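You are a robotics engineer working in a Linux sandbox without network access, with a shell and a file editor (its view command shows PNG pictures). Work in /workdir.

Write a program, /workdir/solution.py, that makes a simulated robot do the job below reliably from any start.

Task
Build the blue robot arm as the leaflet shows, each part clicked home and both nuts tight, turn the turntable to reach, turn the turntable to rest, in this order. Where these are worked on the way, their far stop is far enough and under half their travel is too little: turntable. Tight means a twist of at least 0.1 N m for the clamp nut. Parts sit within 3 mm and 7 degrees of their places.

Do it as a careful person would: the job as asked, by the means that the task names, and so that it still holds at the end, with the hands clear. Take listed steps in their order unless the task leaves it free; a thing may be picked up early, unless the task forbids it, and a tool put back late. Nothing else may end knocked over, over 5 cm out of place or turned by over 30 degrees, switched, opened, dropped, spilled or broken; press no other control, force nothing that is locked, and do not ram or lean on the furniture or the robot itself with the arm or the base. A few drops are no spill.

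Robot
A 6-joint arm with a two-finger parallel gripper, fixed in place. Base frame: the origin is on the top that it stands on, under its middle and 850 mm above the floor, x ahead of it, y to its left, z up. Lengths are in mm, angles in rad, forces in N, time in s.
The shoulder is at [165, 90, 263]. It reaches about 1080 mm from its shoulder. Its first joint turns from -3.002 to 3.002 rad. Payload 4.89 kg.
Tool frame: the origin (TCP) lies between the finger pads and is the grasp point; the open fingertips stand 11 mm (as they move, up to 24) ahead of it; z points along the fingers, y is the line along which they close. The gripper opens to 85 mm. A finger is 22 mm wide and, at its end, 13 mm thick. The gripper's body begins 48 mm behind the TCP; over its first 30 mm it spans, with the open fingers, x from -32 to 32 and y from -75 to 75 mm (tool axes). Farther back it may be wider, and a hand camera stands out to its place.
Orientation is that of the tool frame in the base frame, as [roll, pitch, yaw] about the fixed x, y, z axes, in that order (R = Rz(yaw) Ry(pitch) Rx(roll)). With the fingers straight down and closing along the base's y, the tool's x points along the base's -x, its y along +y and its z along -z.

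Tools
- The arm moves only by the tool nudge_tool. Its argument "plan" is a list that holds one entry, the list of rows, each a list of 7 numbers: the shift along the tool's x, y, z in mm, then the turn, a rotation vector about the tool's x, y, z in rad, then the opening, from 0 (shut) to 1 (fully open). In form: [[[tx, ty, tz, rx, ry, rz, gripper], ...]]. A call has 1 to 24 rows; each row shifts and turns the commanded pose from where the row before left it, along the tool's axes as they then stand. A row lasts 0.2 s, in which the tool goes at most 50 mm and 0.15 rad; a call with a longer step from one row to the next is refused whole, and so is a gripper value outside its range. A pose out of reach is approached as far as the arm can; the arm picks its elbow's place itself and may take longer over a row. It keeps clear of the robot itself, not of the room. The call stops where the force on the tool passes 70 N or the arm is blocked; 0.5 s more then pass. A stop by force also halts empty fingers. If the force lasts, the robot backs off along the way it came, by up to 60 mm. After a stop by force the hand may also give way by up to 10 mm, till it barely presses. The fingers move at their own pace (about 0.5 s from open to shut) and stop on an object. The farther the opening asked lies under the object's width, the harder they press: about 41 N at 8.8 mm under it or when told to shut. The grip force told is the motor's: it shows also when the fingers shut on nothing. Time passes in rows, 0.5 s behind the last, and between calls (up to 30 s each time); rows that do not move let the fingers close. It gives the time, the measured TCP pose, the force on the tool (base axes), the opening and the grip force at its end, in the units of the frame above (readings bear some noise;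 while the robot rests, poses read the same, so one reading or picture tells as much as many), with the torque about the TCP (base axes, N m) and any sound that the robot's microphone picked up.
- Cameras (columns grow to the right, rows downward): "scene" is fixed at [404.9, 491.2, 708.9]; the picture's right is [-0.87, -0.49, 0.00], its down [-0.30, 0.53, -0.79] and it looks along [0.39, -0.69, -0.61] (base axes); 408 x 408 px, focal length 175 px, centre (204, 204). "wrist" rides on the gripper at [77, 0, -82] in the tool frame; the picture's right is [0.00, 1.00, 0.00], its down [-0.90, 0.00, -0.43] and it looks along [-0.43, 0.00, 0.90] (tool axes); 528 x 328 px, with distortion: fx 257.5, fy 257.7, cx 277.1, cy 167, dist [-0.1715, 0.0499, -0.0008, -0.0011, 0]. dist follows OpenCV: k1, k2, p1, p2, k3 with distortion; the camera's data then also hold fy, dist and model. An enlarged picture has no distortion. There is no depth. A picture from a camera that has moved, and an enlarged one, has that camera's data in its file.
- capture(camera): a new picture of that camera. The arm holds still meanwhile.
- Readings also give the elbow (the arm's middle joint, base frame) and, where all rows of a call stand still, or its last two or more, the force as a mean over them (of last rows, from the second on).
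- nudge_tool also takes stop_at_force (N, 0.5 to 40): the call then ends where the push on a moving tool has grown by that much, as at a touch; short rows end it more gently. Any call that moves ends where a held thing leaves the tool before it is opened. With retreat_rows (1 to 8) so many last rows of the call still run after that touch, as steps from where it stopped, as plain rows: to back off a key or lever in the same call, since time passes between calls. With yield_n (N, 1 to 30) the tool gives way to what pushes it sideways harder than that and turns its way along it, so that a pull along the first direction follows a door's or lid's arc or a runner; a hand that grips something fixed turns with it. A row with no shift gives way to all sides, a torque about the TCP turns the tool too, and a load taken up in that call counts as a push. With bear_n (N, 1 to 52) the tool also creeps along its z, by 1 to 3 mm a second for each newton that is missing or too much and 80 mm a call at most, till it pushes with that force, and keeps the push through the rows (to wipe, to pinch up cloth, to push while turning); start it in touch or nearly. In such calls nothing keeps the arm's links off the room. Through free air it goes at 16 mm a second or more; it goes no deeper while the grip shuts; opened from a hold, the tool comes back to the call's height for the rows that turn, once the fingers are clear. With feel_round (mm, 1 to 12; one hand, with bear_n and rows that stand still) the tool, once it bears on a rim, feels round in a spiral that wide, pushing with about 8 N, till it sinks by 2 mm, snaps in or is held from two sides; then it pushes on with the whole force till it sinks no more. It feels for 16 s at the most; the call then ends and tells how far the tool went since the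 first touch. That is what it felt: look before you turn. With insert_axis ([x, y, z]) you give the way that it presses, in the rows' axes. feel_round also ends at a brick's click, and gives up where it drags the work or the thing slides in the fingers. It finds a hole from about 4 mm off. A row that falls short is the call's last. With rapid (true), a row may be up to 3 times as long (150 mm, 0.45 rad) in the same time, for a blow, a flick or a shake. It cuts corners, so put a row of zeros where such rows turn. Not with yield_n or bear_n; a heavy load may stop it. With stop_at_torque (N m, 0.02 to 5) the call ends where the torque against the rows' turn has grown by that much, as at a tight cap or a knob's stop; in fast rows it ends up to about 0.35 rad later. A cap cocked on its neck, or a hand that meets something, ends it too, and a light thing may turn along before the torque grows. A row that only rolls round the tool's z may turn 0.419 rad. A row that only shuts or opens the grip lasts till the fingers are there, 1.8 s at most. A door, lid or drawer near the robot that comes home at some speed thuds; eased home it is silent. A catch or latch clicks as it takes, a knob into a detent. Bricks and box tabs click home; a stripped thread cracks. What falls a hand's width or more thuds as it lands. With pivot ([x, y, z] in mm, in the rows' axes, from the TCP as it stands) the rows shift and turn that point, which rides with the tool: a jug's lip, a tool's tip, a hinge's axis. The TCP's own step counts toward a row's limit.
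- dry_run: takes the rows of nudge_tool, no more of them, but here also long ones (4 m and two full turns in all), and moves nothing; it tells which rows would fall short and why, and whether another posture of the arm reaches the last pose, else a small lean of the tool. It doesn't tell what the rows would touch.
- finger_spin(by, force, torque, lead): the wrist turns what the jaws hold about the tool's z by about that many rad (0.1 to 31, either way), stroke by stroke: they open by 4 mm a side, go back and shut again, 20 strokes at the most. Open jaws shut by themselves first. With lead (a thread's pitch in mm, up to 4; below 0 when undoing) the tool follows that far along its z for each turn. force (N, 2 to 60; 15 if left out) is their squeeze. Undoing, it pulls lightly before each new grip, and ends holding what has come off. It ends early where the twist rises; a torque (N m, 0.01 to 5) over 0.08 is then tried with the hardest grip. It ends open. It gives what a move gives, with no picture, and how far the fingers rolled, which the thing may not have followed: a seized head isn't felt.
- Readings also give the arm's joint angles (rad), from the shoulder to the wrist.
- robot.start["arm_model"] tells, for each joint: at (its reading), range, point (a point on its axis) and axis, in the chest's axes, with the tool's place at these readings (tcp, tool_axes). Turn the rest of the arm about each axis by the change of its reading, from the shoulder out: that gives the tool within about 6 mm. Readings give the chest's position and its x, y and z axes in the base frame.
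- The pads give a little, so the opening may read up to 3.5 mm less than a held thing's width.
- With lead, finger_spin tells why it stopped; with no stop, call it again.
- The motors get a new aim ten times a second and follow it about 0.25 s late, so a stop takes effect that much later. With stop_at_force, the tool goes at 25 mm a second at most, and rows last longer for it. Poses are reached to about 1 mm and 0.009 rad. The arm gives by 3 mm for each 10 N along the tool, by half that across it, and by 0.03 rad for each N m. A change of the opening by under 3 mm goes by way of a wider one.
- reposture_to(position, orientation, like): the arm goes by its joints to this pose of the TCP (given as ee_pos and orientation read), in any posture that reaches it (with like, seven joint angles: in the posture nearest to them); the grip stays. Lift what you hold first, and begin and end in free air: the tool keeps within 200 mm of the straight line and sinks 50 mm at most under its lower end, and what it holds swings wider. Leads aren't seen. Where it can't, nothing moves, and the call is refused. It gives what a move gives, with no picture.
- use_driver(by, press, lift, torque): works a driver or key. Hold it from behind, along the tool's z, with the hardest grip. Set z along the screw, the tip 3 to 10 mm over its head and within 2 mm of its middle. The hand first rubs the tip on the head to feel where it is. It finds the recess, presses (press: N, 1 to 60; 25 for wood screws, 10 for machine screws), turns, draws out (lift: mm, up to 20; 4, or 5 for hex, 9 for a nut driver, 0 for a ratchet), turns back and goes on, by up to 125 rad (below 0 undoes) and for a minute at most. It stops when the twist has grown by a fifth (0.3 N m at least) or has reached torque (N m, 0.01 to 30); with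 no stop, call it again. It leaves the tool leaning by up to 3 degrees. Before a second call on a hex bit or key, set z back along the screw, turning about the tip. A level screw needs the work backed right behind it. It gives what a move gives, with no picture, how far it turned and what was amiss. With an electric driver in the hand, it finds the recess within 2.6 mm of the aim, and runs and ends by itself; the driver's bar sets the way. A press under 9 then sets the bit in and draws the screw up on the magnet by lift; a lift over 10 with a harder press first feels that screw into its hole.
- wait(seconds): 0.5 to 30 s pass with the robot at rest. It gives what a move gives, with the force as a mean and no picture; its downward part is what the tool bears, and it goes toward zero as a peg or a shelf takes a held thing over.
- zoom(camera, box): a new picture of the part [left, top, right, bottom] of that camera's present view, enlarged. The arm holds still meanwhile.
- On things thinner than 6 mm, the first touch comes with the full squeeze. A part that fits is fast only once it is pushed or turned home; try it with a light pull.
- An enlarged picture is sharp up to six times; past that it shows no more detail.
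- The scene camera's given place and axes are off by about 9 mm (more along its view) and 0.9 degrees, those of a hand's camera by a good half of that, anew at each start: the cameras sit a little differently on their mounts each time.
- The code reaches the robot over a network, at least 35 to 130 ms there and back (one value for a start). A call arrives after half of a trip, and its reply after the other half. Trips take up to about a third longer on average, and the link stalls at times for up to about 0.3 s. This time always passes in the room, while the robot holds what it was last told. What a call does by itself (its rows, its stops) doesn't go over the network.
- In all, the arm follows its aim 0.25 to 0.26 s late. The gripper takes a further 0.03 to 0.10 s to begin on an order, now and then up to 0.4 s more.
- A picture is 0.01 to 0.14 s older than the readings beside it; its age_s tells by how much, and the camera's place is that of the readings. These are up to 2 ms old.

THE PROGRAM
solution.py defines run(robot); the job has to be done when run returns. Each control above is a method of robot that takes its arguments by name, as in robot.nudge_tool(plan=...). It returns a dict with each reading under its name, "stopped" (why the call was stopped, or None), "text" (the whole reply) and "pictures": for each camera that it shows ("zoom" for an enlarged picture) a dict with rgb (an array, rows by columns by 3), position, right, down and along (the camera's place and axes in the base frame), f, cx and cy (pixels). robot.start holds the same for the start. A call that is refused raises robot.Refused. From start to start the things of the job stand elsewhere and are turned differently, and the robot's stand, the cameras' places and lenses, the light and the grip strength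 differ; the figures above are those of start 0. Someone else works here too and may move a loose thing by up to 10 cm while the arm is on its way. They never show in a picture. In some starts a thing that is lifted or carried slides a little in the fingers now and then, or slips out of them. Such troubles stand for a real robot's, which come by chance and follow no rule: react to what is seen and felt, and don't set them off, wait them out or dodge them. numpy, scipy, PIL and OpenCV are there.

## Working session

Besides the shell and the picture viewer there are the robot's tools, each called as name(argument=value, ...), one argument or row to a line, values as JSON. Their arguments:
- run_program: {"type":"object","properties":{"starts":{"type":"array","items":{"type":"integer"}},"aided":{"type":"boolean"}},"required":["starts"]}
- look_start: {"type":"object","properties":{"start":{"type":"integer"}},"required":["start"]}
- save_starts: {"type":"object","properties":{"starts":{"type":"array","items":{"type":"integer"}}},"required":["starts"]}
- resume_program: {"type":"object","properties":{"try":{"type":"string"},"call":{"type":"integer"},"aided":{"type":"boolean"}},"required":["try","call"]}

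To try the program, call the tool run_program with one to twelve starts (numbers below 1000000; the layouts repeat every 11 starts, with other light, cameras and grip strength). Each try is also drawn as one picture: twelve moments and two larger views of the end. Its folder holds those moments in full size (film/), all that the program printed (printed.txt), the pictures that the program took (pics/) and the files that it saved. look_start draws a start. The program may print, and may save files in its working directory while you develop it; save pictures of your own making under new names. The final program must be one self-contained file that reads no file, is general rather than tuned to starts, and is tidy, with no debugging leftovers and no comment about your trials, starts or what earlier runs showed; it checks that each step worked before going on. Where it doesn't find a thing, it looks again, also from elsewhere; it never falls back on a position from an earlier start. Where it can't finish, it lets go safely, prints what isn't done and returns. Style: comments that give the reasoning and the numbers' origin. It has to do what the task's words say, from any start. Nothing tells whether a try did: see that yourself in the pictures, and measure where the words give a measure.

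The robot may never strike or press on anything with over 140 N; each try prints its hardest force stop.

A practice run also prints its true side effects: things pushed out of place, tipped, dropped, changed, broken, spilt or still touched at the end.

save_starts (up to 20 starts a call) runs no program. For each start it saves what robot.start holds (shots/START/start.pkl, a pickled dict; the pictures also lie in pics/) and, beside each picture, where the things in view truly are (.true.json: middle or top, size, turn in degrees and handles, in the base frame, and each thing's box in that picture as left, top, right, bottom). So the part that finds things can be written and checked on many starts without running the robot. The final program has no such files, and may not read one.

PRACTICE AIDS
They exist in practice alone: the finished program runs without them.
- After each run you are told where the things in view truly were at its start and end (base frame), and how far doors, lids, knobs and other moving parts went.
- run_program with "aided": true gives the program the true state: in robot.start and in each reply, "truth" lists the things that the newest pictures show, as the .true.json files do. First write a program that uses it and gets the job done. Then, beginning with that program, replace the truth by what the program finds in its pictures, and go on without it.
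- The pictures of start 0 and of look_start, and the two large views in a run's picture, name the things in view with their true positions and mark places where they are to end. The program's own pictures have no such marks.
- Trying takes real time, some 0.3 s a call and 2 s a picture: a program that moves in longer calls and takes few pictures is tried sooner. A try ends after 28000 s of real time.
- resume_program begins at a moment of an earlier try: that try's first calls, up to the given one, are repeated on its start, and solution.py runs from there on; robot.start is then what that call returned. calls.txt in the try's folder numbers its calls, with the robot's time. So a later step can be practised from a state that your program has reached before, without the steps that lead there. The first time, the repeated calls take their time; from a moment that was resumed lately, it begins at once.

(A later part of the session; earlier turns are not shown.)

```bash
cd /workdir; cat src/a_head.py src/b_solid.py
```

```text
"""Builds the kit's robot arm as its leaflet shows, then turns it to REACH and back to REST.

Lengths are in mm, angles in rad, forces in N. A pose is a 4 x 4 matrix.
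"""
import collections
import contextlib
import functools
import itertools
import operator

import cv2
import numpy as np
from scipy.spatial import ConvexHull
from scipy.spatial.transform import Rotation

X, Y, Z = np.eye(3)


# ---------------------------------------------------------------- poses

def unit(v):
    v = np.asarray(v, float)
    return v / np.sqrt((v * v).sum(-1, keepdims=True) + 1e-24)


def cross(a, b):
    """The cross product; for single vectors it is ten times as quick as numpy's."""
    return np.array([a[1] * b[2] - a[2] * b[1], a[2] * b[0] - a[0] * b[2], a[0] * b[1] - a[1] * b[0]])


def pose(position=(0, 0, 0), turn=(0, 0, 0)):
    """A pose from a position and a rotation vector or matrix."""
    T = np.eye(4)
    turn = np.asarray(turn, float)
    T[:3, :3] = turn if turn.ndim == 2 else cv2.Rodrigues(turn)[0]
    T[:3, 3] = position
    return T


def axes(z, x):
    """The rotation matrix with this z axis whose x axis is nearest to x."""
    z = unit(z)
    x = unit(x - z * np.dot(x, z))
    return np.array([x, cross(z, x), z]).T


def inv(T):
    return pose(-T[:3, :3].T @ T[:3, 3], T[:3, :3].T)


def apply(T, points):
    return np.asarray(points, float) @ T[:3, :3].T + T[:3, 3]


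def rotvec(R):
    return cv2.Rodrigues(np.ascontiguousarray(R[:3, :3]))[0].ravel()


def shifted(T, by):
    return pose(by) @ T


def raised(T, by):
    return shifted(T, by * Z)


def drawn_back(T, by):
    """A tool pose moved back along its own axis."""
    return T @ pose(-by * Z)


def planar(T):
    """The nearest pose that stands upright on the bench."""
    return pose((T[0, 3], T[1, 3], 0), heading(T[:3, 0]) * Z)


def about(point, turn):
    """The motion that turns things about this point."""
    return pose(point, turn) @ pose(-np.asarray(point, float))


def gap(A, B, point=(0, 0, 0)):
    """How far two poses of a thing are apart, at this point of it: (mm, rad)."""
    return np.linalg.norm(apply(A, point) - apply(B, point)), np.linalg.norm(rotvec(inv(A) @ B))


def angle(a, b):
    return np.arccos(np.clip(np.dot(unit(a), unit(b)), -1, 1))


def heading(v):
    return np.arctan2(v[1], v[0])


def wrap(a):
    return (a + np.pi) % (2 * np.pi) - np.pi


def level(a):
    """The level unit vector with this heading."""
    return np.array([np.cos(a), np.sin(a), 0.0])


# ---------------------------------------------------------------- solids

# Those up to black are rare enough on the bench to tell a part from its background.
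COLOURS = ["blue", "green", "red", "purple", "orange", "gold", "black", "brass", "white", "grey", "wood", "hole", "hand"]


class Piece:
    """A convex piece of a solid: its corners, colour and the radius that its edges are rounded by.

    A piece of colour "hole" stands for the mouth of a bore: it is seen, but cannot be touched.
    """

    def __init__(self, corners, colour, radius=0.3):
        self.corners, self.colour, self.radius = np.array(corners, float), colour, radius

    def moved(self, T):
        return Piece(apply(T, self.corners), self.colour, self.radius)

    def faces_and_edges(self):
        hull = ConvexHull(self.corners)
        planes = hull.equations
        edges = []
        for i, (simplex, neighbours) in enumerate(zip(hull.simplices, hull.neighbors)):
            for k, j in enumerate(neighbours):
                if j > i and planes[i, :3] @ planes[j, :3] < 0.9999:
                    edges.append((*np.delete(simplex, k), planes[i, :3], planes[j, :3]))
        first = np.unique(planes.round(4) + 0.0, axis=0, return_index=True)[1]
        return planes[first], edges, self.corners[hull.simplices]


def box(x, y, z, colour, radius=0.3):
    return Piece(list(itertools.product(x, y, z)), colour, radius)


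def prism(outline, span, colour, axis=2, radius=0.3):
    """An outline in the two other axes, drawn out over span along this axis."""
    return Piece([np.insert(np.array(p, float), axis, h) for p in outline for h in span], colour, radius)


def cylinder(centre, r, span, colour, axis=2, radius=0.2, sides=20):
    a = np.arange(sides) * 2 * np.pi / sides
    r = r * 2 / (1 + np.cos(np.pi / sides))       # the polygon straddles the circle
    return prism(np.add(centre, r * np.column_stack([np.cos(a), np.sin(a)])), span, colour, axis, radius)


def tenon(x, y, z, colour, chamfer=1.5, rise=2.5):
    """A box whose top is chamfered all round."""
    top = [(x[0] + chamfer, x[1] - chamfer), (y[0] + chamfer, y[1] - chamfer), (z[1],)]
    return Piece(list(itertools.product(x, y, (z[0], z[1] - rise))) + list(itertools.product(*top)), colour)


def wall(axis, inner, outer, span, z, colour, lead=(1.3, 2.0)):
    """A pocket's wall between inner and outer along this level axis, its inner top edge cut off as a lead-in."""
    step = np.sign(outer - inner) * lead[0]
    section = [(inner, z[0]), (outer, z[0]), (outer, z[1]), (inner + step, z[1]), (inner, z[1] - lead[1])]
    return prism(section, span, colour, 1 - axis, radius=0.2)


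class Solid:
    """A union of convex pieces, with points along its edges (to see it by) and on its skin (to touch it by)."""

    def __init__(self, pieces, spacing=1.5):
        self.pieces = pieces
        planes, rows, triangles = [], [], []
        for k, piece in enumerate(pieces):
            faces, edges, facets = piece.faces_and_edges()
            planes.append(faces)
            if piece.colour != "hole":
                triangles.extend(facets)
            for i, j, n1, n2 in edges:
                a, b = piece.corners[i], piece.corners[j]
                length = np.linalg.norm(b - a)
                count = max(1, int(length / spacing))
                for t in (np.arange(count) + 0.5) / count:
                    rows.append([*(a + t * (b - a)), *(b - a) / length, *n1, *n2, piece.radius, k, i, j, t])
        self.starts = np.cumsum([0] + [len(p) for p in planes[:-1]])
        self.planes = np.vstack(planes).astype(np.float32)
        self.owner = np.repeat(np.arange(len(pieces)), [len(p) for p in planes])
        self.colours = np.array([COLOURS.index(p.colour) for p in pieces])
        self.corners = np.vstack([p.corners for p in pieces])
        self.low, self.high = self.corners.min(0), self.corners.max(0)
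        self.centre = (self.low + self.high) / 2
        self.reach = np.linalg.norm(self.corners - self.centre, axis=1).max()
        rows = np.array(rows)
        self.edges = rows[self.distance(rows[:, :3]) > -0.05]
        self.triangles = np.array(triangles)
        self.boxes = np.array([(p.corners.min(0), p.corners.max(0)) for p in pieces])

    def skin(self):
        """Points about 2 mm apart all over the surface."""
        points = []
        for a, b, c in self.triangles:
            n = int(max(np.linalg.norm(b - a), np.linalg.norm(c - a), np.linalg.norm(c - b)) / 2) + 1
            u, v = np.nonzero(np.add.outer(np.arange(n + 1), np.arange(n + 1)) <= n)
            points.append(a + np.outer(u / n, b - a) + np.outer(v / n, c - a))
        points = np.vstack(points)
        points = points[np.unique(np.floor(points / 1.5 + 0.123), axis=0, return_index=True)[1]]
        return np.vstack([points[self.distance(points) > -0.05], self.corners])

    def distance(self, points):
        """From the surface, below 0 inside; near edges it is a little less than the true one."""
        heights = np.asarray(points, np.float32) @ self.planes[:, :3].T + self.planes[:, 3]
        return np.maximum.reduceat(heights, self.starts, axis=1).min(1)

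    def cast(self, origin, rays, shrink=0.0):
        """Where unit rays from origin first meet the solid: their length (inf for a miss) and the face's number."""
        height = (self.planes[:, :3] @ origin + self.planes[:, 3] + shrink).astype(np.float32)
        slope = self.planes[:, :3] @ rays.T.astype(np.float32)
        slope[slope == 0] = 1e-9
        t = -height[:, None] / slope
        entering = np.where(slope < 0, t, np.float32(0))
        enter = np.maximum.reduceat(entering, self.starts)
        leave = np.minimum.reduceat(np.where(slope < 0, np.float32(np.inf), t), self.starts)
        enter[(enter > leave) | (enter <= 0)] = np.inf
        length = enter.min(0)
        face = np.argmax((entering == length) & (self.owner[:, None] == enter.argmin(0)), axis=0)
        return length, face
```

```bash
cd /workdir; cat src/c_vision.py
```

```text
# ---------------------------------------------------------------- pictures

# Middle hue and its half width (degrees), then the saturations between which the colour becomes sure.
HUES = {"blue": (229, 17, 0.18, 0.5), "green": (163, 28, 0.15, 0.45), "red": (1, 11, 0.35, 0.65),
        "purple": (270, 22, 0.15, 0.45), "orange": (26, 11, 0.6, 0.8), "gold": (41, 11, 0.64, 0.8),
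        "wood": (33, 14, 0.15, 0.3)}


def ramp(x, zero, one):
    return np.clip((x - zero) / (one - zero), 0, 1)


def colour_maps(rgb):
    """For each pixel of a white-balanced picture (the bench reads 1), how well it goes with each of COLOURS (0 to 255)."""
    hue, saturation, value = cv2.split(cv2.cvtColor(rgb + np.float32(0.01), cv2.COLOR_RGB2HSV))
    maps = np.full(rgb.shape[:2] + (len(COLOURS),), 255, np.uint8)
    vivid = saturation * np.clip(0.6 + 0.45 * value, 1, 1.3)        # strong light washes colours out
    lit = 255 * ramp(value, 0.02, 0.05)
    for name, (middle, width, pale, strong) in HUES.items():
        off = np.abs((hue - middle + 180) % 360 - 180)
        maps[..., COLOURS.index(name)] = ramp(off, 1.5 * width, 0.8 * width) * ramp(vivid, pale, strong) * lit
    plain = ramp(saturation, 0.5, 0.3)
    maps[..., COLOURS.index("black")] = 255 * np.maximum(ramp(value, 0.3, 0.12), 0.3 * plain)
    maps[..., COLOURS.index("white")] = 255 * plain * ramp(value, 0.08, 0.25)
    maps[..., COLOURS.index("grey")] = 255 * np.maximum(plain, 0.3)
    # Brass is golden only in places; elsewhere it gleams or mirrors the bench.
    sheen = np.maximum(0.7 * ramp(abs(hue - 44), 24, 14) * ramp(saturation, 0.05, 0.2), 0.3 * plain)
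    maps[..., COLOURS.index("brass")] = np.maximum(maps[..., COLOURS.index("gold")], 255 * sheen)
    return maps


def white_of(rgb):
    """How the white bench reads in a picture: the bright ones among its pale pixels, short of glare."""
    pixels = rgb[::3, ::3].reshape(-1, 3).astype(float)
    pixels = pixels[(pixels.min(1) > 0.6 * pixels.max(1)) & (pixels.max(1) < 254)]
    if len(pixels) < 50:
        return np.full(3, 200.0)
    return np.median(pixels[np.argsort(pixels.sum(1))[int(0.6 * len(pixels)):int(0.9 * len(pixels))]], 0)


class View:
    """An enlarged picture (these have no distortion) with its camera's pose."""

    def __init__(self, picture, mount, white):
        self.rgb = picture["rgb"].astype(np.float32) / np.asarray(white, np.float32)
        self.f = picture["f"]
        self.centre = np.array([picture["cx"], picture["cy"]]) - 0.5      # a pixel's middle is at its number
        self.centre_pixel = np.array(self.rgb.shape[1::-1]) / 2
        self.told = pose(picture["position"], axes(picture["along"], np.asarray(picture["right"], float)))
        self.mount = mount
        self.hand = None              # (solid, pose) of the fingers, which hide a part of the picture
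        self.levels = {}

    @property
    def camera(self):
        return self.told @ self.mount

    def project(self, points):
        local = apply(inv(self.camera), points)
        return self.centre + self.f * local[..., :2] / local[..., 2:], local[..., 2]

    def rays(self, pixels):
        flat = (np.asarray(pixels, float) - self.centre) / self.f
        return unit(np.concatenate([flat, np.ones_like(flat[..., :1])], -1)) @ self.camera[:3, :3].T

    def on_plane(self, pixels, z):
        rays, origin = self.rays(pixels), self.camera[:3, 3]
        return origin + rays * (z - origin[2]) / rays[..., 2:]

    def inside(self, pixels, margin=0):
        return np.all((pixels >= margin) & (pixels <= np.array(self.rgb.shape[1::-1]) - 1 - margin), axis=-1)

    def scale(self, point):
        """Pixels for each mm at this point."""
        return self.f / self.project(point)[1]

    def blurred(self, step):
        """Tones and colour maps, smoothed for reading at every step-th pixel."""
        if step not in self.levels:
            soft = cv2.GaussianBlur(self.rgb, (0, 0), 0.7 * step)
            self.levels[step] = soft, colour_maps(soft)
        return self.levels[step]


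def sample(image, pixels):
    pixels = pixels.astype(np.float32)
    return cv2.remap(image, pixels[..., 0], pixels[..., 1], cv2.INTER_LINEAR, borderMode=cv2.BORDER_REPLICATE)


def lookup(maps, pixels, channel):
    u = np.clip(np.rint(pixels[..., 0]).astype(int), 0, maps.shape[1] - 1)
    v = np.clip(np.rint(pixels[..., 1]).astype(int), 0, maps.shape[0] - 1)
    return maps[v, u, channel] / 255


# ---------------------------------------------------------------- fitting solids to pictures

def hidden(points, origin, blockers):
    """Which of these points lie behind one of the (solid, pose) pairs, seen from origin."""
    mask = np.zeros(len(points), bool)
    rays, far = unit(points - origin), np.linalg.norm(points - origin, axis=1)
    for solid, T in blockers:
        middle = apply(T, solid.centre) - origin
        near = np.flatnonzero(~mask & ((rays @ middle) ** 2 >= middle @ middle - solid.reach ** 2))
        if len(near):
            mask[near] = solid.cast(apply(inv(T), origin), rays[near] @ T[:3, :3])[0] < far[near] - 1.5
    return mask


def outline(solid, origin, most=500, aside=0.5):
    """The edge points of a solid that show from origin, all in the solid's own frame.

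    Returns their numbers, places, the directions across them and the colours on their two sides
    (-1 where the background shows).
    """
    e = solid.edges
    look = unit(e[:, :3] - origin)
    facing1, facing2 = (look * e[:, 6:9]).sum(1) < 0, (look * e[:, 9:12]).sum(1) < 0
    bend = (e[:, 6:9] * e[:, 9:12]).sum(1)
    rim = facing1 != facing2
    end_on = np.abs((look * e[:, 3:6]).sum(1)) > 0.95
    index = np.flatnonzero((rim | (facing1 & (bend < 0.9))) & ~end_on)
    if len(index) > most:
        index = index[np.linspace(0, len(index) - 1, most).astype(int)]
    e, look, rim, bend = e[index], look[index], rim[index], bend[index]
    outward = e[:, 6:9] + e[:, 9:12]
    across = unit(np.cross(e[:, 3:6], look))
    across *= np.where((across * outward).sum(1) < 0, -1, 1)[:, None]
    # A rounded edge shows where the sight line grazes it, or, seen from the front, at its crest.
    points = e[:, :3] + e[:, 12:13] * (np.where(rim[:, None], across, unit(outward)) - outward / (1 + bend[:, None]))
    far = np.linalg.norm(e[:, :3] - origin, axis=1)
    free = solid.cast(origin, look, shrink=0.05)[0] > far - 0.3
    index, points, across, far, corner = index[free], points[free], across[free], far[free], e[free, :3]
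    colours, normals = [], []
    for sign in (-1, 1):
        length, face = solid.cast(origin, unit(corner + sign * aside * across - origin))
        colours.append(np.where(np.isfinite(length), solid.colours[solid.owner[face]], -1))
        normals.append(solid.planes[face, :3])
    shows = (colours[0] != colours[1]) | ((colours[0] >= 0) & ((normals[0] * normals[1]).sum(1) < 0.9))
    return index[shows], points[shows], across[shows], np.column_stack(colours)[shows]


class Edges:
    """A solid's edge points in one view, each with the likeliest picture edges found across it."""

    def __init__(self, solid, T, view, reach, blockers, most):
        origin = view.camera[:3, 3]
        index, points, across, colours = outline(solid, apply(inv(T), origin), most)
        world = apply(T, points)
        pixels, depth = view.project(world)
        keep = view.inside(pixels, 3) & (depth > 20)
        keep[keep] = ~hidden(world[keep], origin, list(blockers) + ([view.hand] if view.hand else []))
        self.view, self.index, self.points, self.colours = view, index[keep], points[keep], colours[keep]
        pixels, world = pixels[keep], world[keep]
        along = unit(view.project(world + 0.1 * solid.edges[self.index, 3:6] @ T[:3, :3].T)[0] - pixels)
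        normal = along[:, ::-1] * [1, -1]
        side = view.project(world + 0.1 * across[keep] @ T[:3, :3].T)[0] - pixels
        self.normal = normal * np.where((normal * side).sum(1) < 0, -1, 1)[:, None]
        self.scale = view.scale(apply(T, solid.centre))
        self.found = self.worth = np.zeros((0, 4))
        if len(pixels):
            self.search(pixels, along, reach)

    def search(self, pixels, along, reach):
        step = int(np.clip(2 ** np.floor(np.log2(reach * self.scale / 8)), 1, 4))
        half = int(reach * self.scale / step) + 4
        tones, maps = self.view.blurred(step)
        line = pixels[:, None] + step * np.arange(-half, half + 1)[:, None] * self.normal[:, None]
        profile = sum(sample(tones, line + k * step * along[:, None]) for k in (-2, 0, 2)) / 3
        change = np.square(profile[:, 2:] - profile[:, :-2])
        slope = np.sqrt(change.sum(2))
        before, here, after = slope[:, :-2], slope[:, 1:-1], slope[:, 2:]
        contrast = (change[:, 1:-1] / (4 * profile[:, 2:-2] + 0.08)).sum(2)       # grain grows with the root of the light
        worth = np.where((here >= before) & (here > after), contrast / (contrast + 0.035 ** 2), 0)
        # The colours on both sides have to be the solid's; a background is anything but the same colour.
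        inner, outer = self.colours[:, :1], self.colours[:, 1:]
        own = np.where(inner < 0, outer, inner)
        distinct = own <= COLOURS.index("black")
        for colour, beside in ((inner, line[:, :-4]), (outer, line[:, 4:])):
            match = lookup(maps, beside, np.where(colour < 0, own, colour))
            worth = worth * np.where(colour >= 0, 0.1 + 0.9 * match, 1 - 0.75 * distinct * match)
        worth = worth * self.view.inside(line[:, 2:-2], 1)
        best = np.argsort(-worth, axis=1)[:, :4]
        before, here, after, self.worth = (np.take_along_axis(a, best, 1) for a in (before, here, after, worth))
        fraction = np.clip(0.5 * (after - before) / np.maximum(2 * here - before - after, 1e-6), -0.5, 0.5)
        self.found = (pixels * self.normal).sum(1)[:, None] + step * (best + 2 - half + fraction)

    def misses(self, T):
        """From each edge point to its candidates, in mm at the solid's distance."""
        return (self.found - (self.view.project(apply(T, self.points))[0] * self.normal).sum(1)[:, None]) / self.scale

    def pulls(self, T, spread):
        """For each point: its expected miss, its weight, and how a shift of the point would change the miss."""
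        miss = self.misses(T)
        spread = np.hypot(spread, 0.6 / self.scale)
        chance = self.worth * np.exp(-0.5 * (miss / spread) ** 2)
        total = chance.sum(1)
        camera = self.view.camera
        local = apply(inv(camera), apply(T, self.points))
        lever = np.column_stack([self.normal, -(self.normal * local[:, :2]).sum(1) / local[:, 2]])
        lever *= self.view.f / self.scale / local[:, 2:]
        weight = total / (total + 0.15) / spread ** 2
        return (chance * miss).sum(1) / (total + 1e-9), weight, lever @ camera[:3, :3].T

    def support(self, T):
        """For each point, from 0 to 1: whether the picture has a fitting edge right there."""
        spread = np.hypot(0.3, 0.8 / self.scale)
        return (self.worth * np.exp(-0.5 * (self.misses(T) / spread) ** 2)).max(1, initial=0)


def borne_out(found, T):
    """The share of a solid's edges that the pictures show: the geometric mean over the two main directions, so that
    a few long lines which happen to run along it count for little."""
    shown = weight = 0.0
    for edges in found:
        spans = edges.normal[:, :, None] * edges.normal[:, None, :]
        whole = spans.sum(0) + 4 * np.eye(2)
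        share = np.linalg.det(np.tensordot(edges.support(T), spans, 1)) / np.linalg.det(whole)
        shown += len(spans) * np.sqrt(max(share, 0))
        weight += len(spans)
    return shown / max(weight, 30)


def twisted(T, twist, point):
    return pose(twist[:3]) @ about(point, twist[3:]) @ T


SPREADS = np.array([0.5, 0.5, 0.35, 0.35, 0.25, 0.25, 0.18, 0.18])      # shares of the reach, narrowing step by step
ALIKE = 0.2                                                             # neighbouring points err alike: five count as one
CLOSELY, WIDELY = (3, 1.5, 1), (12, 6, 3, 1.5)                          # how far edges are sought, round by round
score_of = operator.itemgetter(1)                                       # of a (pose, score) pair


def fit(solid, T, views, reaches, blockers=(), loose=(20, 20, 20, 1, 1, 1), frame=None, most=400, first=None):
    """Moves a solid till its edges lie on the pictures' edges. Returns its pose and the share of edges borne out.

    reaches tells how far (mm) edges are sought in each round, and loose how far the pose may be from the given one:
    mm along and rad about the axes of frame (if none is given, the base's axes through the solid's middle).
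    The search begins at the pose first, if that is given.
    """
    prior, frame = T, pose(apply(T, solid.centre)) if frame is None else frame
    hinge = apply(inv(T), frame[:3, 3])
    T = T if first is None else first
    turned = np.kron(np.eye(2), frame[:3, :3])
    stiffness = turned @ np.diag(1 / np.square(loose)) @ turned.T
    for reach in reaches:
        found = [Edges(solid, T, view, reach, blockers, most) for view in views]
        for spread in reach * SPREADS:
            middle = apply(T, hinge)
            A, b = stiffness.copy(), stiffness @ np.r_[frame[:3, 3] - middle, rotvec(prior @ inv(T))]
            for edges in found:
                miss, weight, lever = edges.pulls(T, spread)
                J = np.hstack([lever, np.cross(apply(T, edges.points) - middle, lever)])
                A += ALIKE * J.T @ (J * weight[:, None])
                b += ALIKE * J.T @ (weight * miss)
            T = twisted(T, np.linalg.solve(A, b), middle)
    return T, borne_out(found, T)


def calibrate(solid, T, views):
    """Finds the camera's true pose in its told one, from views all round a solid that stands on the bench.

    The views' common mount is changed in place. Returns the solid's pose and each view's share of edges borne out.
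    """
    def alone(view):
        """The solid's pose as this view has it: views rolled against each other may disagree by 4 cm."""
        guesses = T, Sketch(view, 3).match(solid, T)[0]
        return max((fit(solid, P, [view], WIDELY, loose=(12, 12, 12, 0.02, 0.02, 0.05)) for P in guesses), key=score_of)[0]

    mount = views[0].mount
    stiffness = 1 / np.square([6, 6, 12, 0.02, 0.02, 0.02, 50, 50, 1])      # the told pose's errors; the solid is free
    for reach in (40, 6, 3, 1.5, 1):
        found = [Edges(solid, T, view, reach, (), 700) if reach < 40 else Edges(solid, alone(view), view, 1.5, (), 700) for view in views]
        for spread in reach * SPREADS:
            A, b = np.diag(stiffness), -stiffness * np.r_[mount[:3, 3], rotvec(mount), np.zeros(3)]
            for edges in found:
                miss, weight, lever = edges.pulls(T, spread)
                points, camera = apply(T, edges.points), edges.view.camera
                J = np.hstack([-lever @ camera[:3, :3], -np.cross(points - camera[:3, 3], lever) @ camera[:3, :3],
                               lever[:, :2], np.cross(points - T[:3, 3], lever)[:, 2:]])
                A += ALIKE * J.T @ (J * weight[:, None])
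                b += ALIKE * J.T @ (weight * miss)
            step = np.linalg.solve(A, b)
            mount[:] = mount @ pose(step[:3], step[3:6])
            T = twisted(T, np.r_[step[6:8], 0, 0, 0, step[8]], T[:3, 3])
    return T, [borne_out([edges], T) for edges in found]


# ---------------------------------------------------------------- searching pictures for solids

BINS = 8          # directions of edges that are told apart
WINDOW = 18       # how far round a seed is searched, in a sketch's pixels
BORDER = 90       # room round a sketch for a window and the longest part


class Sketch:
    """A view brought down to about one pixel for each grain (mm): its edges by direction, and its colours."""

    def __init__(self, view, grain):
        self.view, self.grain = view, grain
        self.shrink = min(1.0, 1 / (grain * view.scale(view.on_plane(view.centre_pixel, 0))))
        soft = cv2.GaussianBlur(view.rgb, (0, 0), 0.5 / self.shrink)
        small = cv2.resize(soft, None, fx=self.shrink, fy=self.shrink, interpolation=cv2.INTER_LINEAR)
        tones = np.sqrt(small + np.float32(0.02))
        du, dv = (cv2.Sobel(tones, -1, *order) / 4 for order in ((1, 0), (0, 1)))
        uu, uv, vv = (du * du).sum(2), (du * dv).sum(2), (dv * dv).sum(2)
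        strength = uu + vv + 0.04 ** 2
        layers = [cv2.dilate(np.maximum((np.cos(a) * (uu - vv) + 2 * np.sin(a) * uv) / strength, 0).astype(np.float32),
                             np.ones((3, 3))) for a in 2 * np.pi * np.arange(BINS) / BINS]
        self.colours = colour_maps(small) / np.float32(255)
        layers = [cv2.blur(layer, (2, 2)) for layer in layers] + list(np.moveaxis(self.colours, 2, 0))
        # Beyond the picture's border all that can be said is "perhaps".
        self.layers = np.pad(np.uint8(np.multiply(layers, 255)), [(0, 0), (BORDER,) * 2, (BORDER,) * 2], constant_values=77)
        self.middle = np.array(small.shape[1::-1]) // 2

    def pixels(self, points):
        return (self.view.project(points)[0] + 0.5) * self.shrink - 0.5

    def rays_end(self, pixels, z):
        return self.view.on_plane((np.asarray(pixels, float) + 0.5) / self.shrink - 0.5, z)

    def blobs(self, colour, area):
        """Seeds on the patches of this colour that may hold a thing which shows about area (mm2) of it."""
        mask = cv2.morphologyEx(np.uint8(self.colours[..., COLOURS.index(colour)] > 0.5), cv2.MORPH_CLOSE, np.ones((3, 3)))
        count, labels, stats, _ = cv2.connectedComponentsWithStats(mask)
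        seeds = []
        for k in range(1, count):
            share = stats[k, cv2.CC_STAT_AREA] * self.grain ** 2 / area
            if 0.2 < share < 8:
                spots = np.argwhere(labels == k)[:, ::-1]
                # A patch that is too large may be several things that touch: its ends are tried too.
                offsets = spots - spots.mean(0)
                along = offsets @ np.linalg.eigh(offsets.T @ offsets)[1][:, 1]
                shares = np.array_split(spots[np.argsort(along)], int(share + 0.6)) if share > 1.4 else []
                seeds += [part.mean(0) for part in [spots] + shares]
        return seeds

    def match(self, solid, T, anywhere=False):
        """The pose at which the solid fits best if it is shifted a little (or anywhere) from this one, and how well."""
        half, stride = (self.middle, 2) if anywhere else (np.array([WINDOW, WINDOW]), 1)
        windows = np.lib.stride_tricks.sliding_window_view(self.layers, 2 * half[::-1] + 1, (1, 2))[..., ::stride, ::stride]
        origin = self.view.camera[:3, 3]
        index, points, across, colours = outline(solid, apply(inv(T), origin), 80 if anywhere else 120, 1.5)
        points, across = apply(T, points), across @ T[:3, :3].T
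        here = self.pixels(points)
        du, dv = (self.pixels(points + solid.edges[index, 3:6] @ T[:3, :3].T) - here).T
        direction = np.rint(np.arctan2(du, -dv) * BINS / np.pi).astype(int) % BINS

        def mean(layer, pixels):
            u, v = np.clip(np.rint(pixels).astype(int) + BORDER - half, 0, np.subtract(windows.shape[2:0:-1], 1)).T
            return windows[layer, v, u].sum(0, np.uint16) / (255 * max(len(u), 1))

        beside = np.stack([self.pixels(points + side * max(1.5, self.grain) * across) for side in (-1, 1)], 1)
        own, known = colours.max(1), colours >= 0
        rim = ~known[:, 1] & (own >= 0) & (own <= COLOURS.index("black"))
        score = (mean(direction, here) * (0.25 + 0.75 * mean(BINS + colours[known], beside[known]))
                 * (1 - 0.6 * mean(BINS + own[rim], 2 * beside[rim, 1] - here[rim])))
        v, u = np.unravel_index(score.argmax(), score.shape)
        middle = apply(T, solid.centre)
        return shifted(T, self.rays_end(self.pixels(middle) + (stride * u, stride * v) - half, middle[2]) - middle), score[v, u]
```

```bash
cd /workdir; cat src/d_kit.py src/e_arm.py
```

```text
# ---------------------------------------------------------------- the kit
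# All sizes are measured on the kit itself. Each part is drawn as it sits in the leaflet: z up, the servo horns
# facing -y, the arm pointing along -x, and the origin at its foot (under its socket, if it has one).

SIDES = (-1, 1)
BOARD = (225, 88, 8)      # the plywood parts board: half its length and width, and its thickness
PLATE, DECK = 9.8, 68.5   # the tops of the base plate and of the turntable
STUD = (34.0, 16.1)       # the studs stand at plus and minus this x
POST_TOP = 88.4           # the clamp bar lies on the posts under the studs
REACH = np.radians(120)   # the turntable's mark and far stop; REST is its other stop, at 0


def span(half, middle=0.0):
    return middle - half, middle + half


def pocket(middle, inner, outer, z, colour):
    """Four walls round a pocket, from their inner and outer half sizes."""
    x, y = middle
    return ([wall(0, x + s * inner[0], x + s * outer[0], span(outer[1], y), z, colour) for s in SIDES]
            + [wall(1, y + s * inner[1], y + s * outer[1], span(inner[0], x), z, colour) for s in SIDES])


def cradle(x, inner, outer, back, slot, front, z):
    """A servo's seat: a back wall, and side walls with a slot for its lugs."""
    return ([wall(1, *back, span(inner, x), z, "blue")]
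            + [wall(0, x + s * inner, x + s * outer, y, z, "blue")
               for s in SIDES for y in ((slot[1], back[1]), (front, slot[0]))])


def socket(colour):
    """The block that goes over a 16 x 6 mm tenon."""
    return [box(span(11.9), span(6.9), (0, 21.9), colour, 0.5), box(span(9), span(4), (-0.05, 1), "hole", 0)]


def servo(colour, half, height, lugs, label, shaft, shoulder):
    """A lying servo with its lugs, its label and its white horn, whose tenon points up from shoulder."""
    x, y = shaft
    return [box(span(half[0]), span(half[1]), (0, height), colour, 0.7),
            box(span(lugs[0]), span(1.15, lugs[1]), (1.1, height - 1.2), colour, 0.4),
            box(span(label[0]), span(4.15, label[1]), (height - 1, height + 0.05), "white", 0),
            cylinder((x, height / 2), 5.5, (-half[1] - 2, -half[1]), colour, 1, sides=12),
            cylinder((x, height / 2), 7, span(3.9, y), "white", 1, sides=16),
            box(span(11, x), span(3.9, y), (height / 2 + 0.2, shoulder), "white", 0.7),
            tenon(span(8.05, x), span(3.05, y), (shoulder, shoulder + 17.4), "white")]


def claw_finger(colour, side):
    """side is 1 for the finger at the front, which bends out towards -y, and -1 for its mirror image."""
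    def mirrored(points):
        return [(x, side * y) for x, y in points]

    return ([box((4.2 * s, 7.9 * s), span(7.9), (0, 11.9), colour) for s in SIDES]
            + [box(span(4.2), (4.2 * s, 7.9 * s), (0, 11.9), colour) for s in SIDES]
            + [prism(mirrored([(-7, 2.8), (-7, -7.7), (-30, -18.2), (-33.2, -10.2)]), (0, 10.1), colour, radius=0.5),
               prism(mirrored([(-30.7, -14.8), (-32.7, -17.9), (-58, -3.3), (-58, 4.8), (-50.3, 4.8)]),
                     (0, 10.1), colour, radius=0.5),
               box((-57.8, -49.3), (4.8 * side, 5.9 * side), (0.5, 9.6), "black", 0),
               box(span(6), (7.9 * side, 10.5 * side), (0, 5), colour)])


def base_pieces():
    screws = [cylinder((x, 55.4 * s), 2.6, (8, 9.4), "grey", radius=0, sides=10) for x in (-89.4, 121.2) for s in SIDES]
    return ([box((-99.6, 131.6), span(65.8), (0, 9), "white", 1), cylinder((0, 0), 47.8, (9, 62), "white", sides=28),
             box(span(28, 97.6), span(19.8, -22.1), (9, 12), "black"),
             box(span(19.3, 98), span(2.2, -9), (12, 21), "black"), box(span(14.3, 98), span(2.2, -35), (12, 21), "black")]
            + [cylinder((98.2 + 12 * s, 31.9), 2.7, (8, 9.1), "brass", radius=0, sides=12) for s in SIDES]
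            + pocket((98.2, 31.9), (26.6, 15.5), (30, 18.8), (9, 17.9), "white") + screws)


def turntable_pieces():
    return ([cylinder((0, 0), 47.7, (63.1, DECK), "blue", sides=48),
             prism([(-47.8, 0), (-37.8, 5.3), (-37.8, -5.3)], (DECK - 1, DECK + 0.05), "white", radius=0)]
            + cradle(0, 20.5, 24, (27.5, 31), (-2.4, 1.2), -10.8, (DECK, 78.7))
            + [cylinder((s * STUD[0], STUD[1]), 6.45, (DECK, POST_TOP), "blue", radius=0.6) for s in SIDES]
            + [cylinder((s * STUD[0], STUD[1]), 2.55, (POST_TOP, 102.8), "grey", radius=0.6, sides=12) for s in SIDES])


SHAPES = {
    "base": base_pieces(),
    "turntable": turntable_pieces(),
    "stand": base_pieces() + turntable_pieces(),
    "parts board": [box(span(BOARD[0]), span(BOARD[1]), (0, BOARD[2]), "wood")]
    + [tenon(span(8, x), span(3, y), (BOARD[2], 23.6), "grey") for x, y in ((-178.3, 38.1), (-92.2, -62))],
    "battery pack": [box(span(25.85), span(14.85), (0, 21.7), "orange", 1.5),
                     box((19.6, 22), span(14.95), (1.6, 21.8), "black", 1.5)],
    "control board": [box(span(27), span(17.9), (8, 9.5), "black", 0), box((15.1, 28.9), span(5.95), (9.5, 19.7), "grey", 0.4),
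                      box(span(17), span(0.4, 13), (0, 8), "hand", 0), box(span(12), span(0.4, -13), (0, 8), "hand", 0)]
    + [cylinder((-20, 4.5 * s), 3.2, (9.5, 16.5), "grey", sides=12) for s in SIDES],
    "shoulder servo": servo("black", (19.75, 18.35), 20.2, (26.85, -8.75), (15.1, 13.8), (-10, -27.85), 20.8),
    "clamp bar": [box(span(42.9), span(7.95), (0, 7.8), "blue")]
    + [cylinder((s * STUD[0], 0), 3.1, (-0.05, 7.85), "hole", radius=0, sides=16) for s in SIDES],
    "clamp nut": [cylinder((0, 0), 8.35, (3.8, 12.8), "brass", radius=0.4), cylinder((0, 0), 5.4, (0, 3.8), "brass", sides=16),
                  cylinder((0, 0), 2.8, (-0.05, 12.85), "hole", radius=0, sides=12)],
    "upper arm": socket("blue") + cradle(-11.5, 16.4, 19.9, (28.9, 32.5), (7.2, 10.2), -0.9, (101.1, 109))
    + [prism([(-11.9, 21.9), (11.9, 21.9), (3.3, 96.1), (-26.7, 96.1)], span(3.9), "blue", 1),
       prism([(-2.5, 21.9), (2.5, 21.9), (-9, 96.1), (-14, 96.1)], (3.9, 7), "blue", 1),
       prism([(7, 71), (7, 96.1), (27.9, 96.1)], span(3, -11.6), "blue", 0),
       box(span(19.9, -11.5), (-3.8, 32.5), (96.1, 101.1), "blue", 0.6)],
    "elbow servo": servo("purple", (15.65, 14.8), 17, (22.85, -5), (12.1, 10.55), (-7.95, -24.25), 17.5),
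    "servo clip": [box(span(24.1), span(6.95), (22, 26), "white", 0.5)]
    + [box((20.5 * s, 24.2 * s), span(6.95), (0, 22), "white") for s in SIDES],
    "forearm": socket("green") + [box((-101, 0), span(2.9), (0.4, 21.8), "green", 0.5),
                                  box(span(10.8, -101), span(6.9), (0.3, 21.8), "green", 0.7),
                                  tenon(span(8, -101), span(2.95), (21.8, 39.3), "green")],
    "claw plate": socket("blue") + pocket((-26.05, 0), (6.4, 11.9), (9.5, 15), (4.4, 12.7), "blue")
    + [box((-40, -11.9), span(13), (0, 4.4), "blue", 0.7), box((-63.7, -40), span(24.8), (0, 4.4), "blue", 1)]
    + [tenon(span(4, -53.05), span(4, 12 * s), (4.4, 19.9), "blue", rise=2) for s in SIDES],
    "claw servo": [box(span(5.95), span(11.35), (0, 21.3), "red", 0.6), box(span(5.95), span(16), (15.2, 17.6), "red", 0.4),
                   cylinder((0, -5.55), 5.4, (21.3, 26), "red", radius=0.5, sides=16),
                   cylinder((0, -5.55), 5.15, (26, 29.4), "white", radius=0.5, sides=16),
                   cylinder((0, 1.4), 2.8, (21.3, 25), "red", radius=0.6, sides=12)],
    "green claw finger": claw_finger("green", 1),
    "blue claw finger": claw_finger("blue", -1),
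}
SOLIDS = {name: Solid(pieces, 0.8 if name == "clamp nut" else 1.5) for name, pieces in SHAPES.items()}


def resting_attitudes(solid, weight_at, symmetries):
    """The rotations in which a solid lies still on a level surface, and the tilt that it takes to tip it from each."""
    hull = ConvexHull(solid.corners)
    downs, tilts = [], []
    for plane in hull.equations[np.argsort(-hull.equations @ np.r_[weight_at, 1])]:
        down, height = plane[:3], -plane @ np.r_[weight_at, 1]
        if any(angle(S[:3, :3] @ down, other) < 0.2 for other in downs for S in symmetries):
            continue
        feet = solid.corners[solid.corners @ down + plane[3] > -0.3]
        flat = (feet - weight_at) @ axes(down, np.eye(3)[np.abs(down).argmin()])[:, :2]
        tilt = np.arctan2(-ConvexHull(flat, qhull_options="QJ").equations[:, 2].max(), height)
        if tilt > 0.12:
            downs.append(down)
            tilts.append(tilt)
    return [axes(-down, np.eye(3)[np.abs(down).argmin()]).T for down in downs], tilts


class Part:
    """One of the kit's parts, with where it belongs and what is known of it now.

    It sits at seat in the frame of its carrier, and goes in by depth. Each of its grips is a block of it
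    that the pads may squeeze: (x span, y span, z span, the axis that they close along[, a turn about z]).
    """

    def __init__(self, name, colour, carrier, seat, depth, grips, symmetries=(), shape=None):
        self.name, self.colour, self.carrier, self.seat, self.depth = name, colour, carrier, pose(seat), depth
        self.grips, self.symmetries = grips, [np.eye(4), *symmetries]
        self.solid = solid = SOLIDS[shape or name]
        grid = np.stack(np.meshgrid(*(np.arange(a + 0.7, b, 1.5) for a, b in zip(solid.low, solid.high))), -1).reshape(-1, 3)
        self.weight_at = grid[solid.distance(grid) < 0].mean(0)
        self.rests, self.steadiness = resting_attitudes(solid, self.weight_at, self.symmetries)
        self.threaded = shape == "clamp nut"
        self.clicks = not name.startswith("clamp")
        self.T = None                 # where it was last seen; None while that isn't known
        self.not_at = []              # where it seemed to be from afar, and was not
        self.seated = self.cleared = False

    def grasps(self):
        return Grasps(self)

    def falls_to(self, up, rest):
        """Whether the part topples into this resting attitude if it is let go on the bench with this direction of it up."""
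        arms = self.solid.corners - self.weight_at
        for _ in range(200):
            foot = arms[(arms @ up).argmin()]
            up = unit(up + 0.03 * unit(foot - up * (foot @ up)))
        return any(angle(S[:3, :3] @ up, rest[2]) < 0.1 for S in self.symmetries)

    @property
    def middle(self):
        return apply(self.T, self.solid.centre)

    @property
    def size(self):
        """The height of a picture that holds all of it."""
        return 2 * self.solid.reach + 22


def kit():
    """The parts, in the order of the leaflet's steps."""
    def nut(name, side):
        return Part(name, "gold", "clamp bar", (side * STUD[0], 0, 7.8), 7, [(span(2), span(8.35), (3.8, 12.8), 1)],
                    [pose(turn=Z * k * np.pi / 12) for k in range(1, 24)], "clamp nut")

    def finger(colour, side):
        return Part(colour + " claw finger", colour, "claw plate", (-53.05, -12 * side, 4.4), 16,
                    [((-32, -10), span(4.6, 0.5 * side), (0, 10.1), 1, 0.44 * side), ((-30, -7), span(9, -9 * side), (0, 10.1), 2),
                     ((-58, 7.9), span(4, 0.75 * side), (0, 10.1), 0), (span(7.5), span(7.9), (5.5, 11.9), 1)])

    half_turns = [about((0, 0, 3.9), np.pi * axis) for axis in (Z, X, Y)]
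    return [
        Part("battery pack", "orange", "base", (97.8, 31.9, 10.2), 9,
             [(span(24), span(14.85), (1.5, 20.2), 1), (span(25.85), span(13), (1.5, 20.2), 0), (span(24), span(13), (0, 21.7), 2)]),
        Part("control board", "black", "base", (97.4, -22.2, 15.8), 6,
             [(span(26), span(17.9), (6.5, 9.5), 1), ((15.5, 28.5), span(5.95), (9.5, 19.7), 1),
              ((-27, 28.9), span(4), (8, 10.5), 0)]),
        Part("shoulder servo", "black", "turntable", (0, 8.2, DECK + 0.4), 10,
             [(span(19), span(18.35), (0.7, 19.5), 1), (span(19.75), (-7, 17.6), (0.7, 19.5), 0), (span(19), span(17.6), (0, 20.2), 2)]),
        Part("clamp bar", "blue", "turntable", (0, STUD[1], POST_TOP + 0.4), 15,
             [(span(40), span(7.95), (0, 7.8), 1), (span(28), span(7.9), (0, 7.8), 2)], half_turns),
        nut("left clamp nut", -1),
        nut("right clamp nut", 1),
        Part("upper arm", "blue", "shoulder servo", (-10, -27.85, 21.4), 18,
             [(span(19.9, -11.5), (-1, 32), (96.5, 108), 0), (span(11.9), span(6.5), (0.5, 21.5), 0),
              (span(11.5), span(6.9), (0.5, 21.5), 1)]),
        Part("elbow servo", "purple", "upper arm", (-11.5, 13.7, 101.1), 8,
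             [(span(15.65), (-3.5, 14), (0.7, 16.3), 0), (span(15), span(14.8), (0.7, 16.3), 1), (span(15), span(14), (0, 17), 2)]),
        Part("servo clip", "white", "upper arm", (-11.5, 22, 96), 22,
             [(span(24.2), span(6.9), (8, 25.5), 0), (span(23), span(6.95), (22, 26), 1)], [pose(turn=np.pi * Z)]),
        Part("forearm", "green", "elbow servo", (-7.95, -24.25, 17.9), 18,
             [(span(11.4), span(6.9), (0.5, 21.4), 1), ((-89, -13), span(2.9), (1, 21.3), 1),
              (span(8, -101), span(2.9), (22, 36.8), 0), ((-89, -13), span(2.5), (0.4, 21.8), 2)]),
        Part("claw plate", "blue", "forearm", (-101, 0, 22), 18,
             [(span(11.4), span(6.9), (0.5, 21.4), 1), ((-63, -41), span(24.8), (0.5, 4), 1), (span(9, -26), span(15), (4.4, 12.7), 1),
              (span(11), span(6.5), (0, 21.9), 2), ((-63.7, -40), span(24), (0.5, 4), 0)]),
        Part("claw servo", "red", "claw plate", (-26.05, 0, 4.4), 9,
             [(span(5.5), span(16), (15.2, 17.6), 1), (span(5.95), span(11), (0.6, 20.7), 0)]),
        finger("green", 1),
        finger("blue", -1),
    ]


# ---------------------------------------------------------------- the robot
# Link lengths and ranges are those of robot.start["arm_model"]; the hand's sizes are those given for it,
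# filled in from enlarged pictures of it.

FIRST_AXIS = np.array([60.0, 0.0, 263.0])       # where the first joint's axis meets the shoulder's
UPPER, LOWER, SIDE, WRIST, TOOL = 425.0, 392.0, 134.0, 100.0, 242.0
STRETCH = UPPER + LOWER - 5                     # the elbow stays a little bent, or it moves badly
ROLL = 3.0                                      # the last joint ends at 3.05
FULL = 85.0                                     # the widest opening
CAMERA = pose((77.0, 0.0, -81.3), axes((-0.43, 0.0, 0.903), Y))


def wrist_of(position, z):
    """For a TCP and a tool axis: the wrist's middle, and the arm plane's outward and sideways directions."""
    middle = position - TOOL * z
    d = middle - FIRST_AXIS
    turn = heading(d) - np.arcsin(min(1.0, SIDE / np.hypot(d[0], d[1])))
    return middle, level(turn), level(turn + np.pi / 2)


def roll_of(T):
    """The last joint's angle at a tool pose."""
    z = T[:3, 2]
    zero = unit(cross(wrist_of(T[:3, 3], z)[2], z))
    return np.arctan2(z @ cross(zero, T[:3, 0]), zero @ T[:3, 0])


def tool_pose(position, z, roll):
    z = unit(z)
    zero = cross(wrist_of(position, z)[2], z)
    return pose(position, axes(z, zero)) @ pose(turn=Z * roll)


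def links(T):
    """Points down the middle of the wrist and the lower arm at a tool pose, or None if it is out of reach."""
    z = T[:3, 2]
    middle, outward, sideways = wrist_of(T[:3, 3], z)
    link = middle - WRIST * unit(cross(z, sideways))
    r, h = (link - FIRST_AXIS) @ outward, link[2] - FIRST_AXIS[2]
    d = np.hypot(r, h)
    if not 200 < d < STRETCH or r < 120 or abs(z @ sideways) > 0.93 or abs(roll_of(T)) > ROLL:
        return None
    out = (T[:3, 3] - FIRST_AXIS) * (1, 1, 0)
    if heading(outward) < -1.8 or heading(out) > 0.85 or h < -105 or out @ out < 230 ** 2:       # it would meet its own body
        return None
    lean = np.arctan2(r, h) - np.arccos((UPPER ** 2 + d ** 2 - LOWER ** 2) / (2 * UPPER * d))
    elbow = FIRST_AXIS + UPPER * (np.sin(lean) * outward + np.cos(lean) * Z)
    end = link - SIDE * sideways
    return np.array([T[:3, 3] - 150 * z, middle, link, end, 0.7 * end + 0.3 * elbow, 0.4 * end + 0.6 * elbow])


def between(A, B, step=45.0, turn=0.13):
    """Poses from A to B: straight for the TCP, and rolling the way that the last joint allows."""
    far, tilt = np.linalg.norm(B[:3, 3] - A[:3, 3]), angle(A[:3, 2], B[:3, 2])
    first, last = roll_of(A), roll_of(B)
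    count = max(1, int(max(far / step, np.hypot(tilt, last - first) / turn)))
    while True:
        poses = [tool_pose(A[:3, 3] + t * (B[:3, 3] - A[:3, 3]), A[:3, 2] + t * (B[:3, 2] - A[:3, 2]),
                           first + t * (last - first)) for t in np.arange(1, count + 1) / count]
        gaps = np.array([gap(P, Q) for P, Q in zip([A] + poses, poses)])
        if np.all(gaps <= (step, turn)):
            return poses
        count += 1


def fingertip(width):
    """How far the fingertips stand ahead of the TCP: they swing on 57.5 mm links, from 11 mm (open) to 24."""
    return np.sqrt(57.5 ** 2 - (width / 2 - 5.7) ** 2) - 33.3


def hand_boxes(width):
    """The hand as boxes in the tool frame, as rows of lower and upper corners: first the fingers, then the body."""
    tip, w = fingertip(width), width / 2
    half = [[-11, w, tip - 38, 11, w + 7, tip],                       # pad
            [-8, w + 7, tip - 38, 8, w + 13.5, tip - 1],              # finger
            [-14, w + 2, tip - 58, 14, w + 17, tip - 33],             # its joint
            [-9, w + 15, tip - 60, 9, w + 33, tip - 42],              # its heel
            [-20, 5, -85, 20, w + 10, tip - 52],                      # its link
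            [-14, 55, -95, 14, 77, -32]]                              # the outer coupler
    other = [[a, -e, c, d, -b, f] for a, b, c, d, e, f in half]
    body = [[-30, -42, -108, 30, 42, -48], [-18, -75, -100, 18, 75, -62],        # palm, cranks
            [-38, -38, -160, 38, 38, -104], [-59, -18, -128, -32, 18, -85],      # neck, plug
            [62, -16, -124, 100, 16, -86], [35, -8, -132, 70, 8, -105]]          # camera, its bracket
    return np.array([b for pair in zip(half, other) for b in pair] + body, float).reshape(-1, 2, 3)


def hand_solid(width):
    """The fingers, as far as they hide things from the hand's camera."""
    return Solid([box(*b.T, "hand") for b in hand_boxes(width)[:10]], spacing=50)


class Setback(Exception):
    """A step did not work out, and may be tried anew; the message says what was seen or felt."""


class NoWay(Setback):
    """No free way to a pose has been found."""


class Moved(Setback):
    """A part is not where it was a moment ago."""


class Stuck(Exception):
    """The job cannot be finished; the message says why."""


class Robot:
    """The robot's calls, in terms of poses."""

    def __init__(self, robot):
        self.robot = robot
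        self.aim = FULL                   # the opening that is asked for
        self.mount = np.eye(4)            # the camera's true pose in its told one
        self.white = np.full(3, 200.0)    # how the white bench reads in the hand's camera
        self.heard = []
        self.note(robot.start)
        self.lens = robot.start["pictures"]["wrist"]

    def note(self, reply):
        self.T = pose(reply["ee_pos"], Rotation.from_euler("xyz", reply["orientation"]).as_matrix())
        self.width = reply["width"]
        self.force = np.array(reply["wrist_force"], float)
        self.torque = np.array(reply["ft_torque"], float)
        self.stopped = reply["stopped"] or ("out of reach" if "out of reach" in reply["text"] else None)
        return self.listen(reply)

    def listen(self, reply):
        self.heard += [line for line in reply["text"].splitlines() if line.startswith("heard")]
        return reply

    def has_heard(self, sound):
        """Whether this sound has come since it was last asked for."""
        came = any(sound in line for line in self.heard)
        self.heard = [line.replace(sound, "") for line in self.heard]
        return came

    def call(self, name, **arguments):
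        return self.note(getattr(self.robot, name)(**arguments))

    def send(self, poses, **options):
        """One call whose rows go through these tool poses."""
        rows, last = [], self.T
        for T in poses:
            step = inv(last) @ T
            rows.append([*map(float, step[:3, 3]), *map(float, rotvec(step)), float(np.clip(self.aim / FULL, 0, 1))])
            last = T
        return self.call("nudge_tool", plan=[rows], **options)

    def follow(self, poses, **options):
        """Goes through the poses; tells whether it got to the end without a stop."""
        for i in range(0, len(poses), 24):
            self.send(poses[i:i + 24], **options)
            if self.stopped:
                return False
        return True

    def move(self, *goals, step=45.0, turn=0.13, **options):
        poses = []
        for A, B in zip((self.T,) + goals, goals):
            poses += between(A, B, step, turn)
        return self.follow(poses, **options)

    def settle(self, goal, point=(0, 0, 0), within=(0.3, 0.004)):
        """A pose is reached to about 1 mm only, but it is read to 0.1 mm: corrects till this point is on it."""
        for _ in range(5):
            if np.all(np.less(gap(self.T, goal, point), within)):
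                break
            if not self.move(goal):
                break
        return gap(self.T, goal, point)

    def open(self, width):
        self.aim = width
        self.send([self.T])

    def look(self, point, size, balance=False):
        """An enlarged picture about size mm high with this point in its middle, as far as the camera sees it."""
        lens = self.lens
        self.call("wait", seconds=0.5)        # a picture is older than the pose told with it, so the arm must be still
        local = apply(inv(self.T @ CAMERA @ self.mount), point)
        flat = local[:2] / local[2]
        r2 = min(flat @ flat, 1.5)
        middle = np.array([lens["cx"], lens["cy"]]) + lens["f"] * flat * (1 + lens["dist"][0] * r2 + lens["dist"][1] * r2 ** 2)
        whole = np.array(lens["rgb"].shape[1::-1], float)
        half = whole / 2 * np.clip(size * lens["f"] / local[2] / whole[1], 1 / 6, 1)
        middle = np.clip(middle, half, whole - half)
        reply = self.listen(self.robot.zoom(camera="wrist", box=[float(v) for v in (*(middle - half), *(middle + half))]))
        picture = reply["pictures"]["zoom"]
        if balance:
            self.white = white_of(picture["rgb"])
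        view = View(picture, self.mount, self.white)
        view.hand = hand_solid(self.width), self.T
        return view
```

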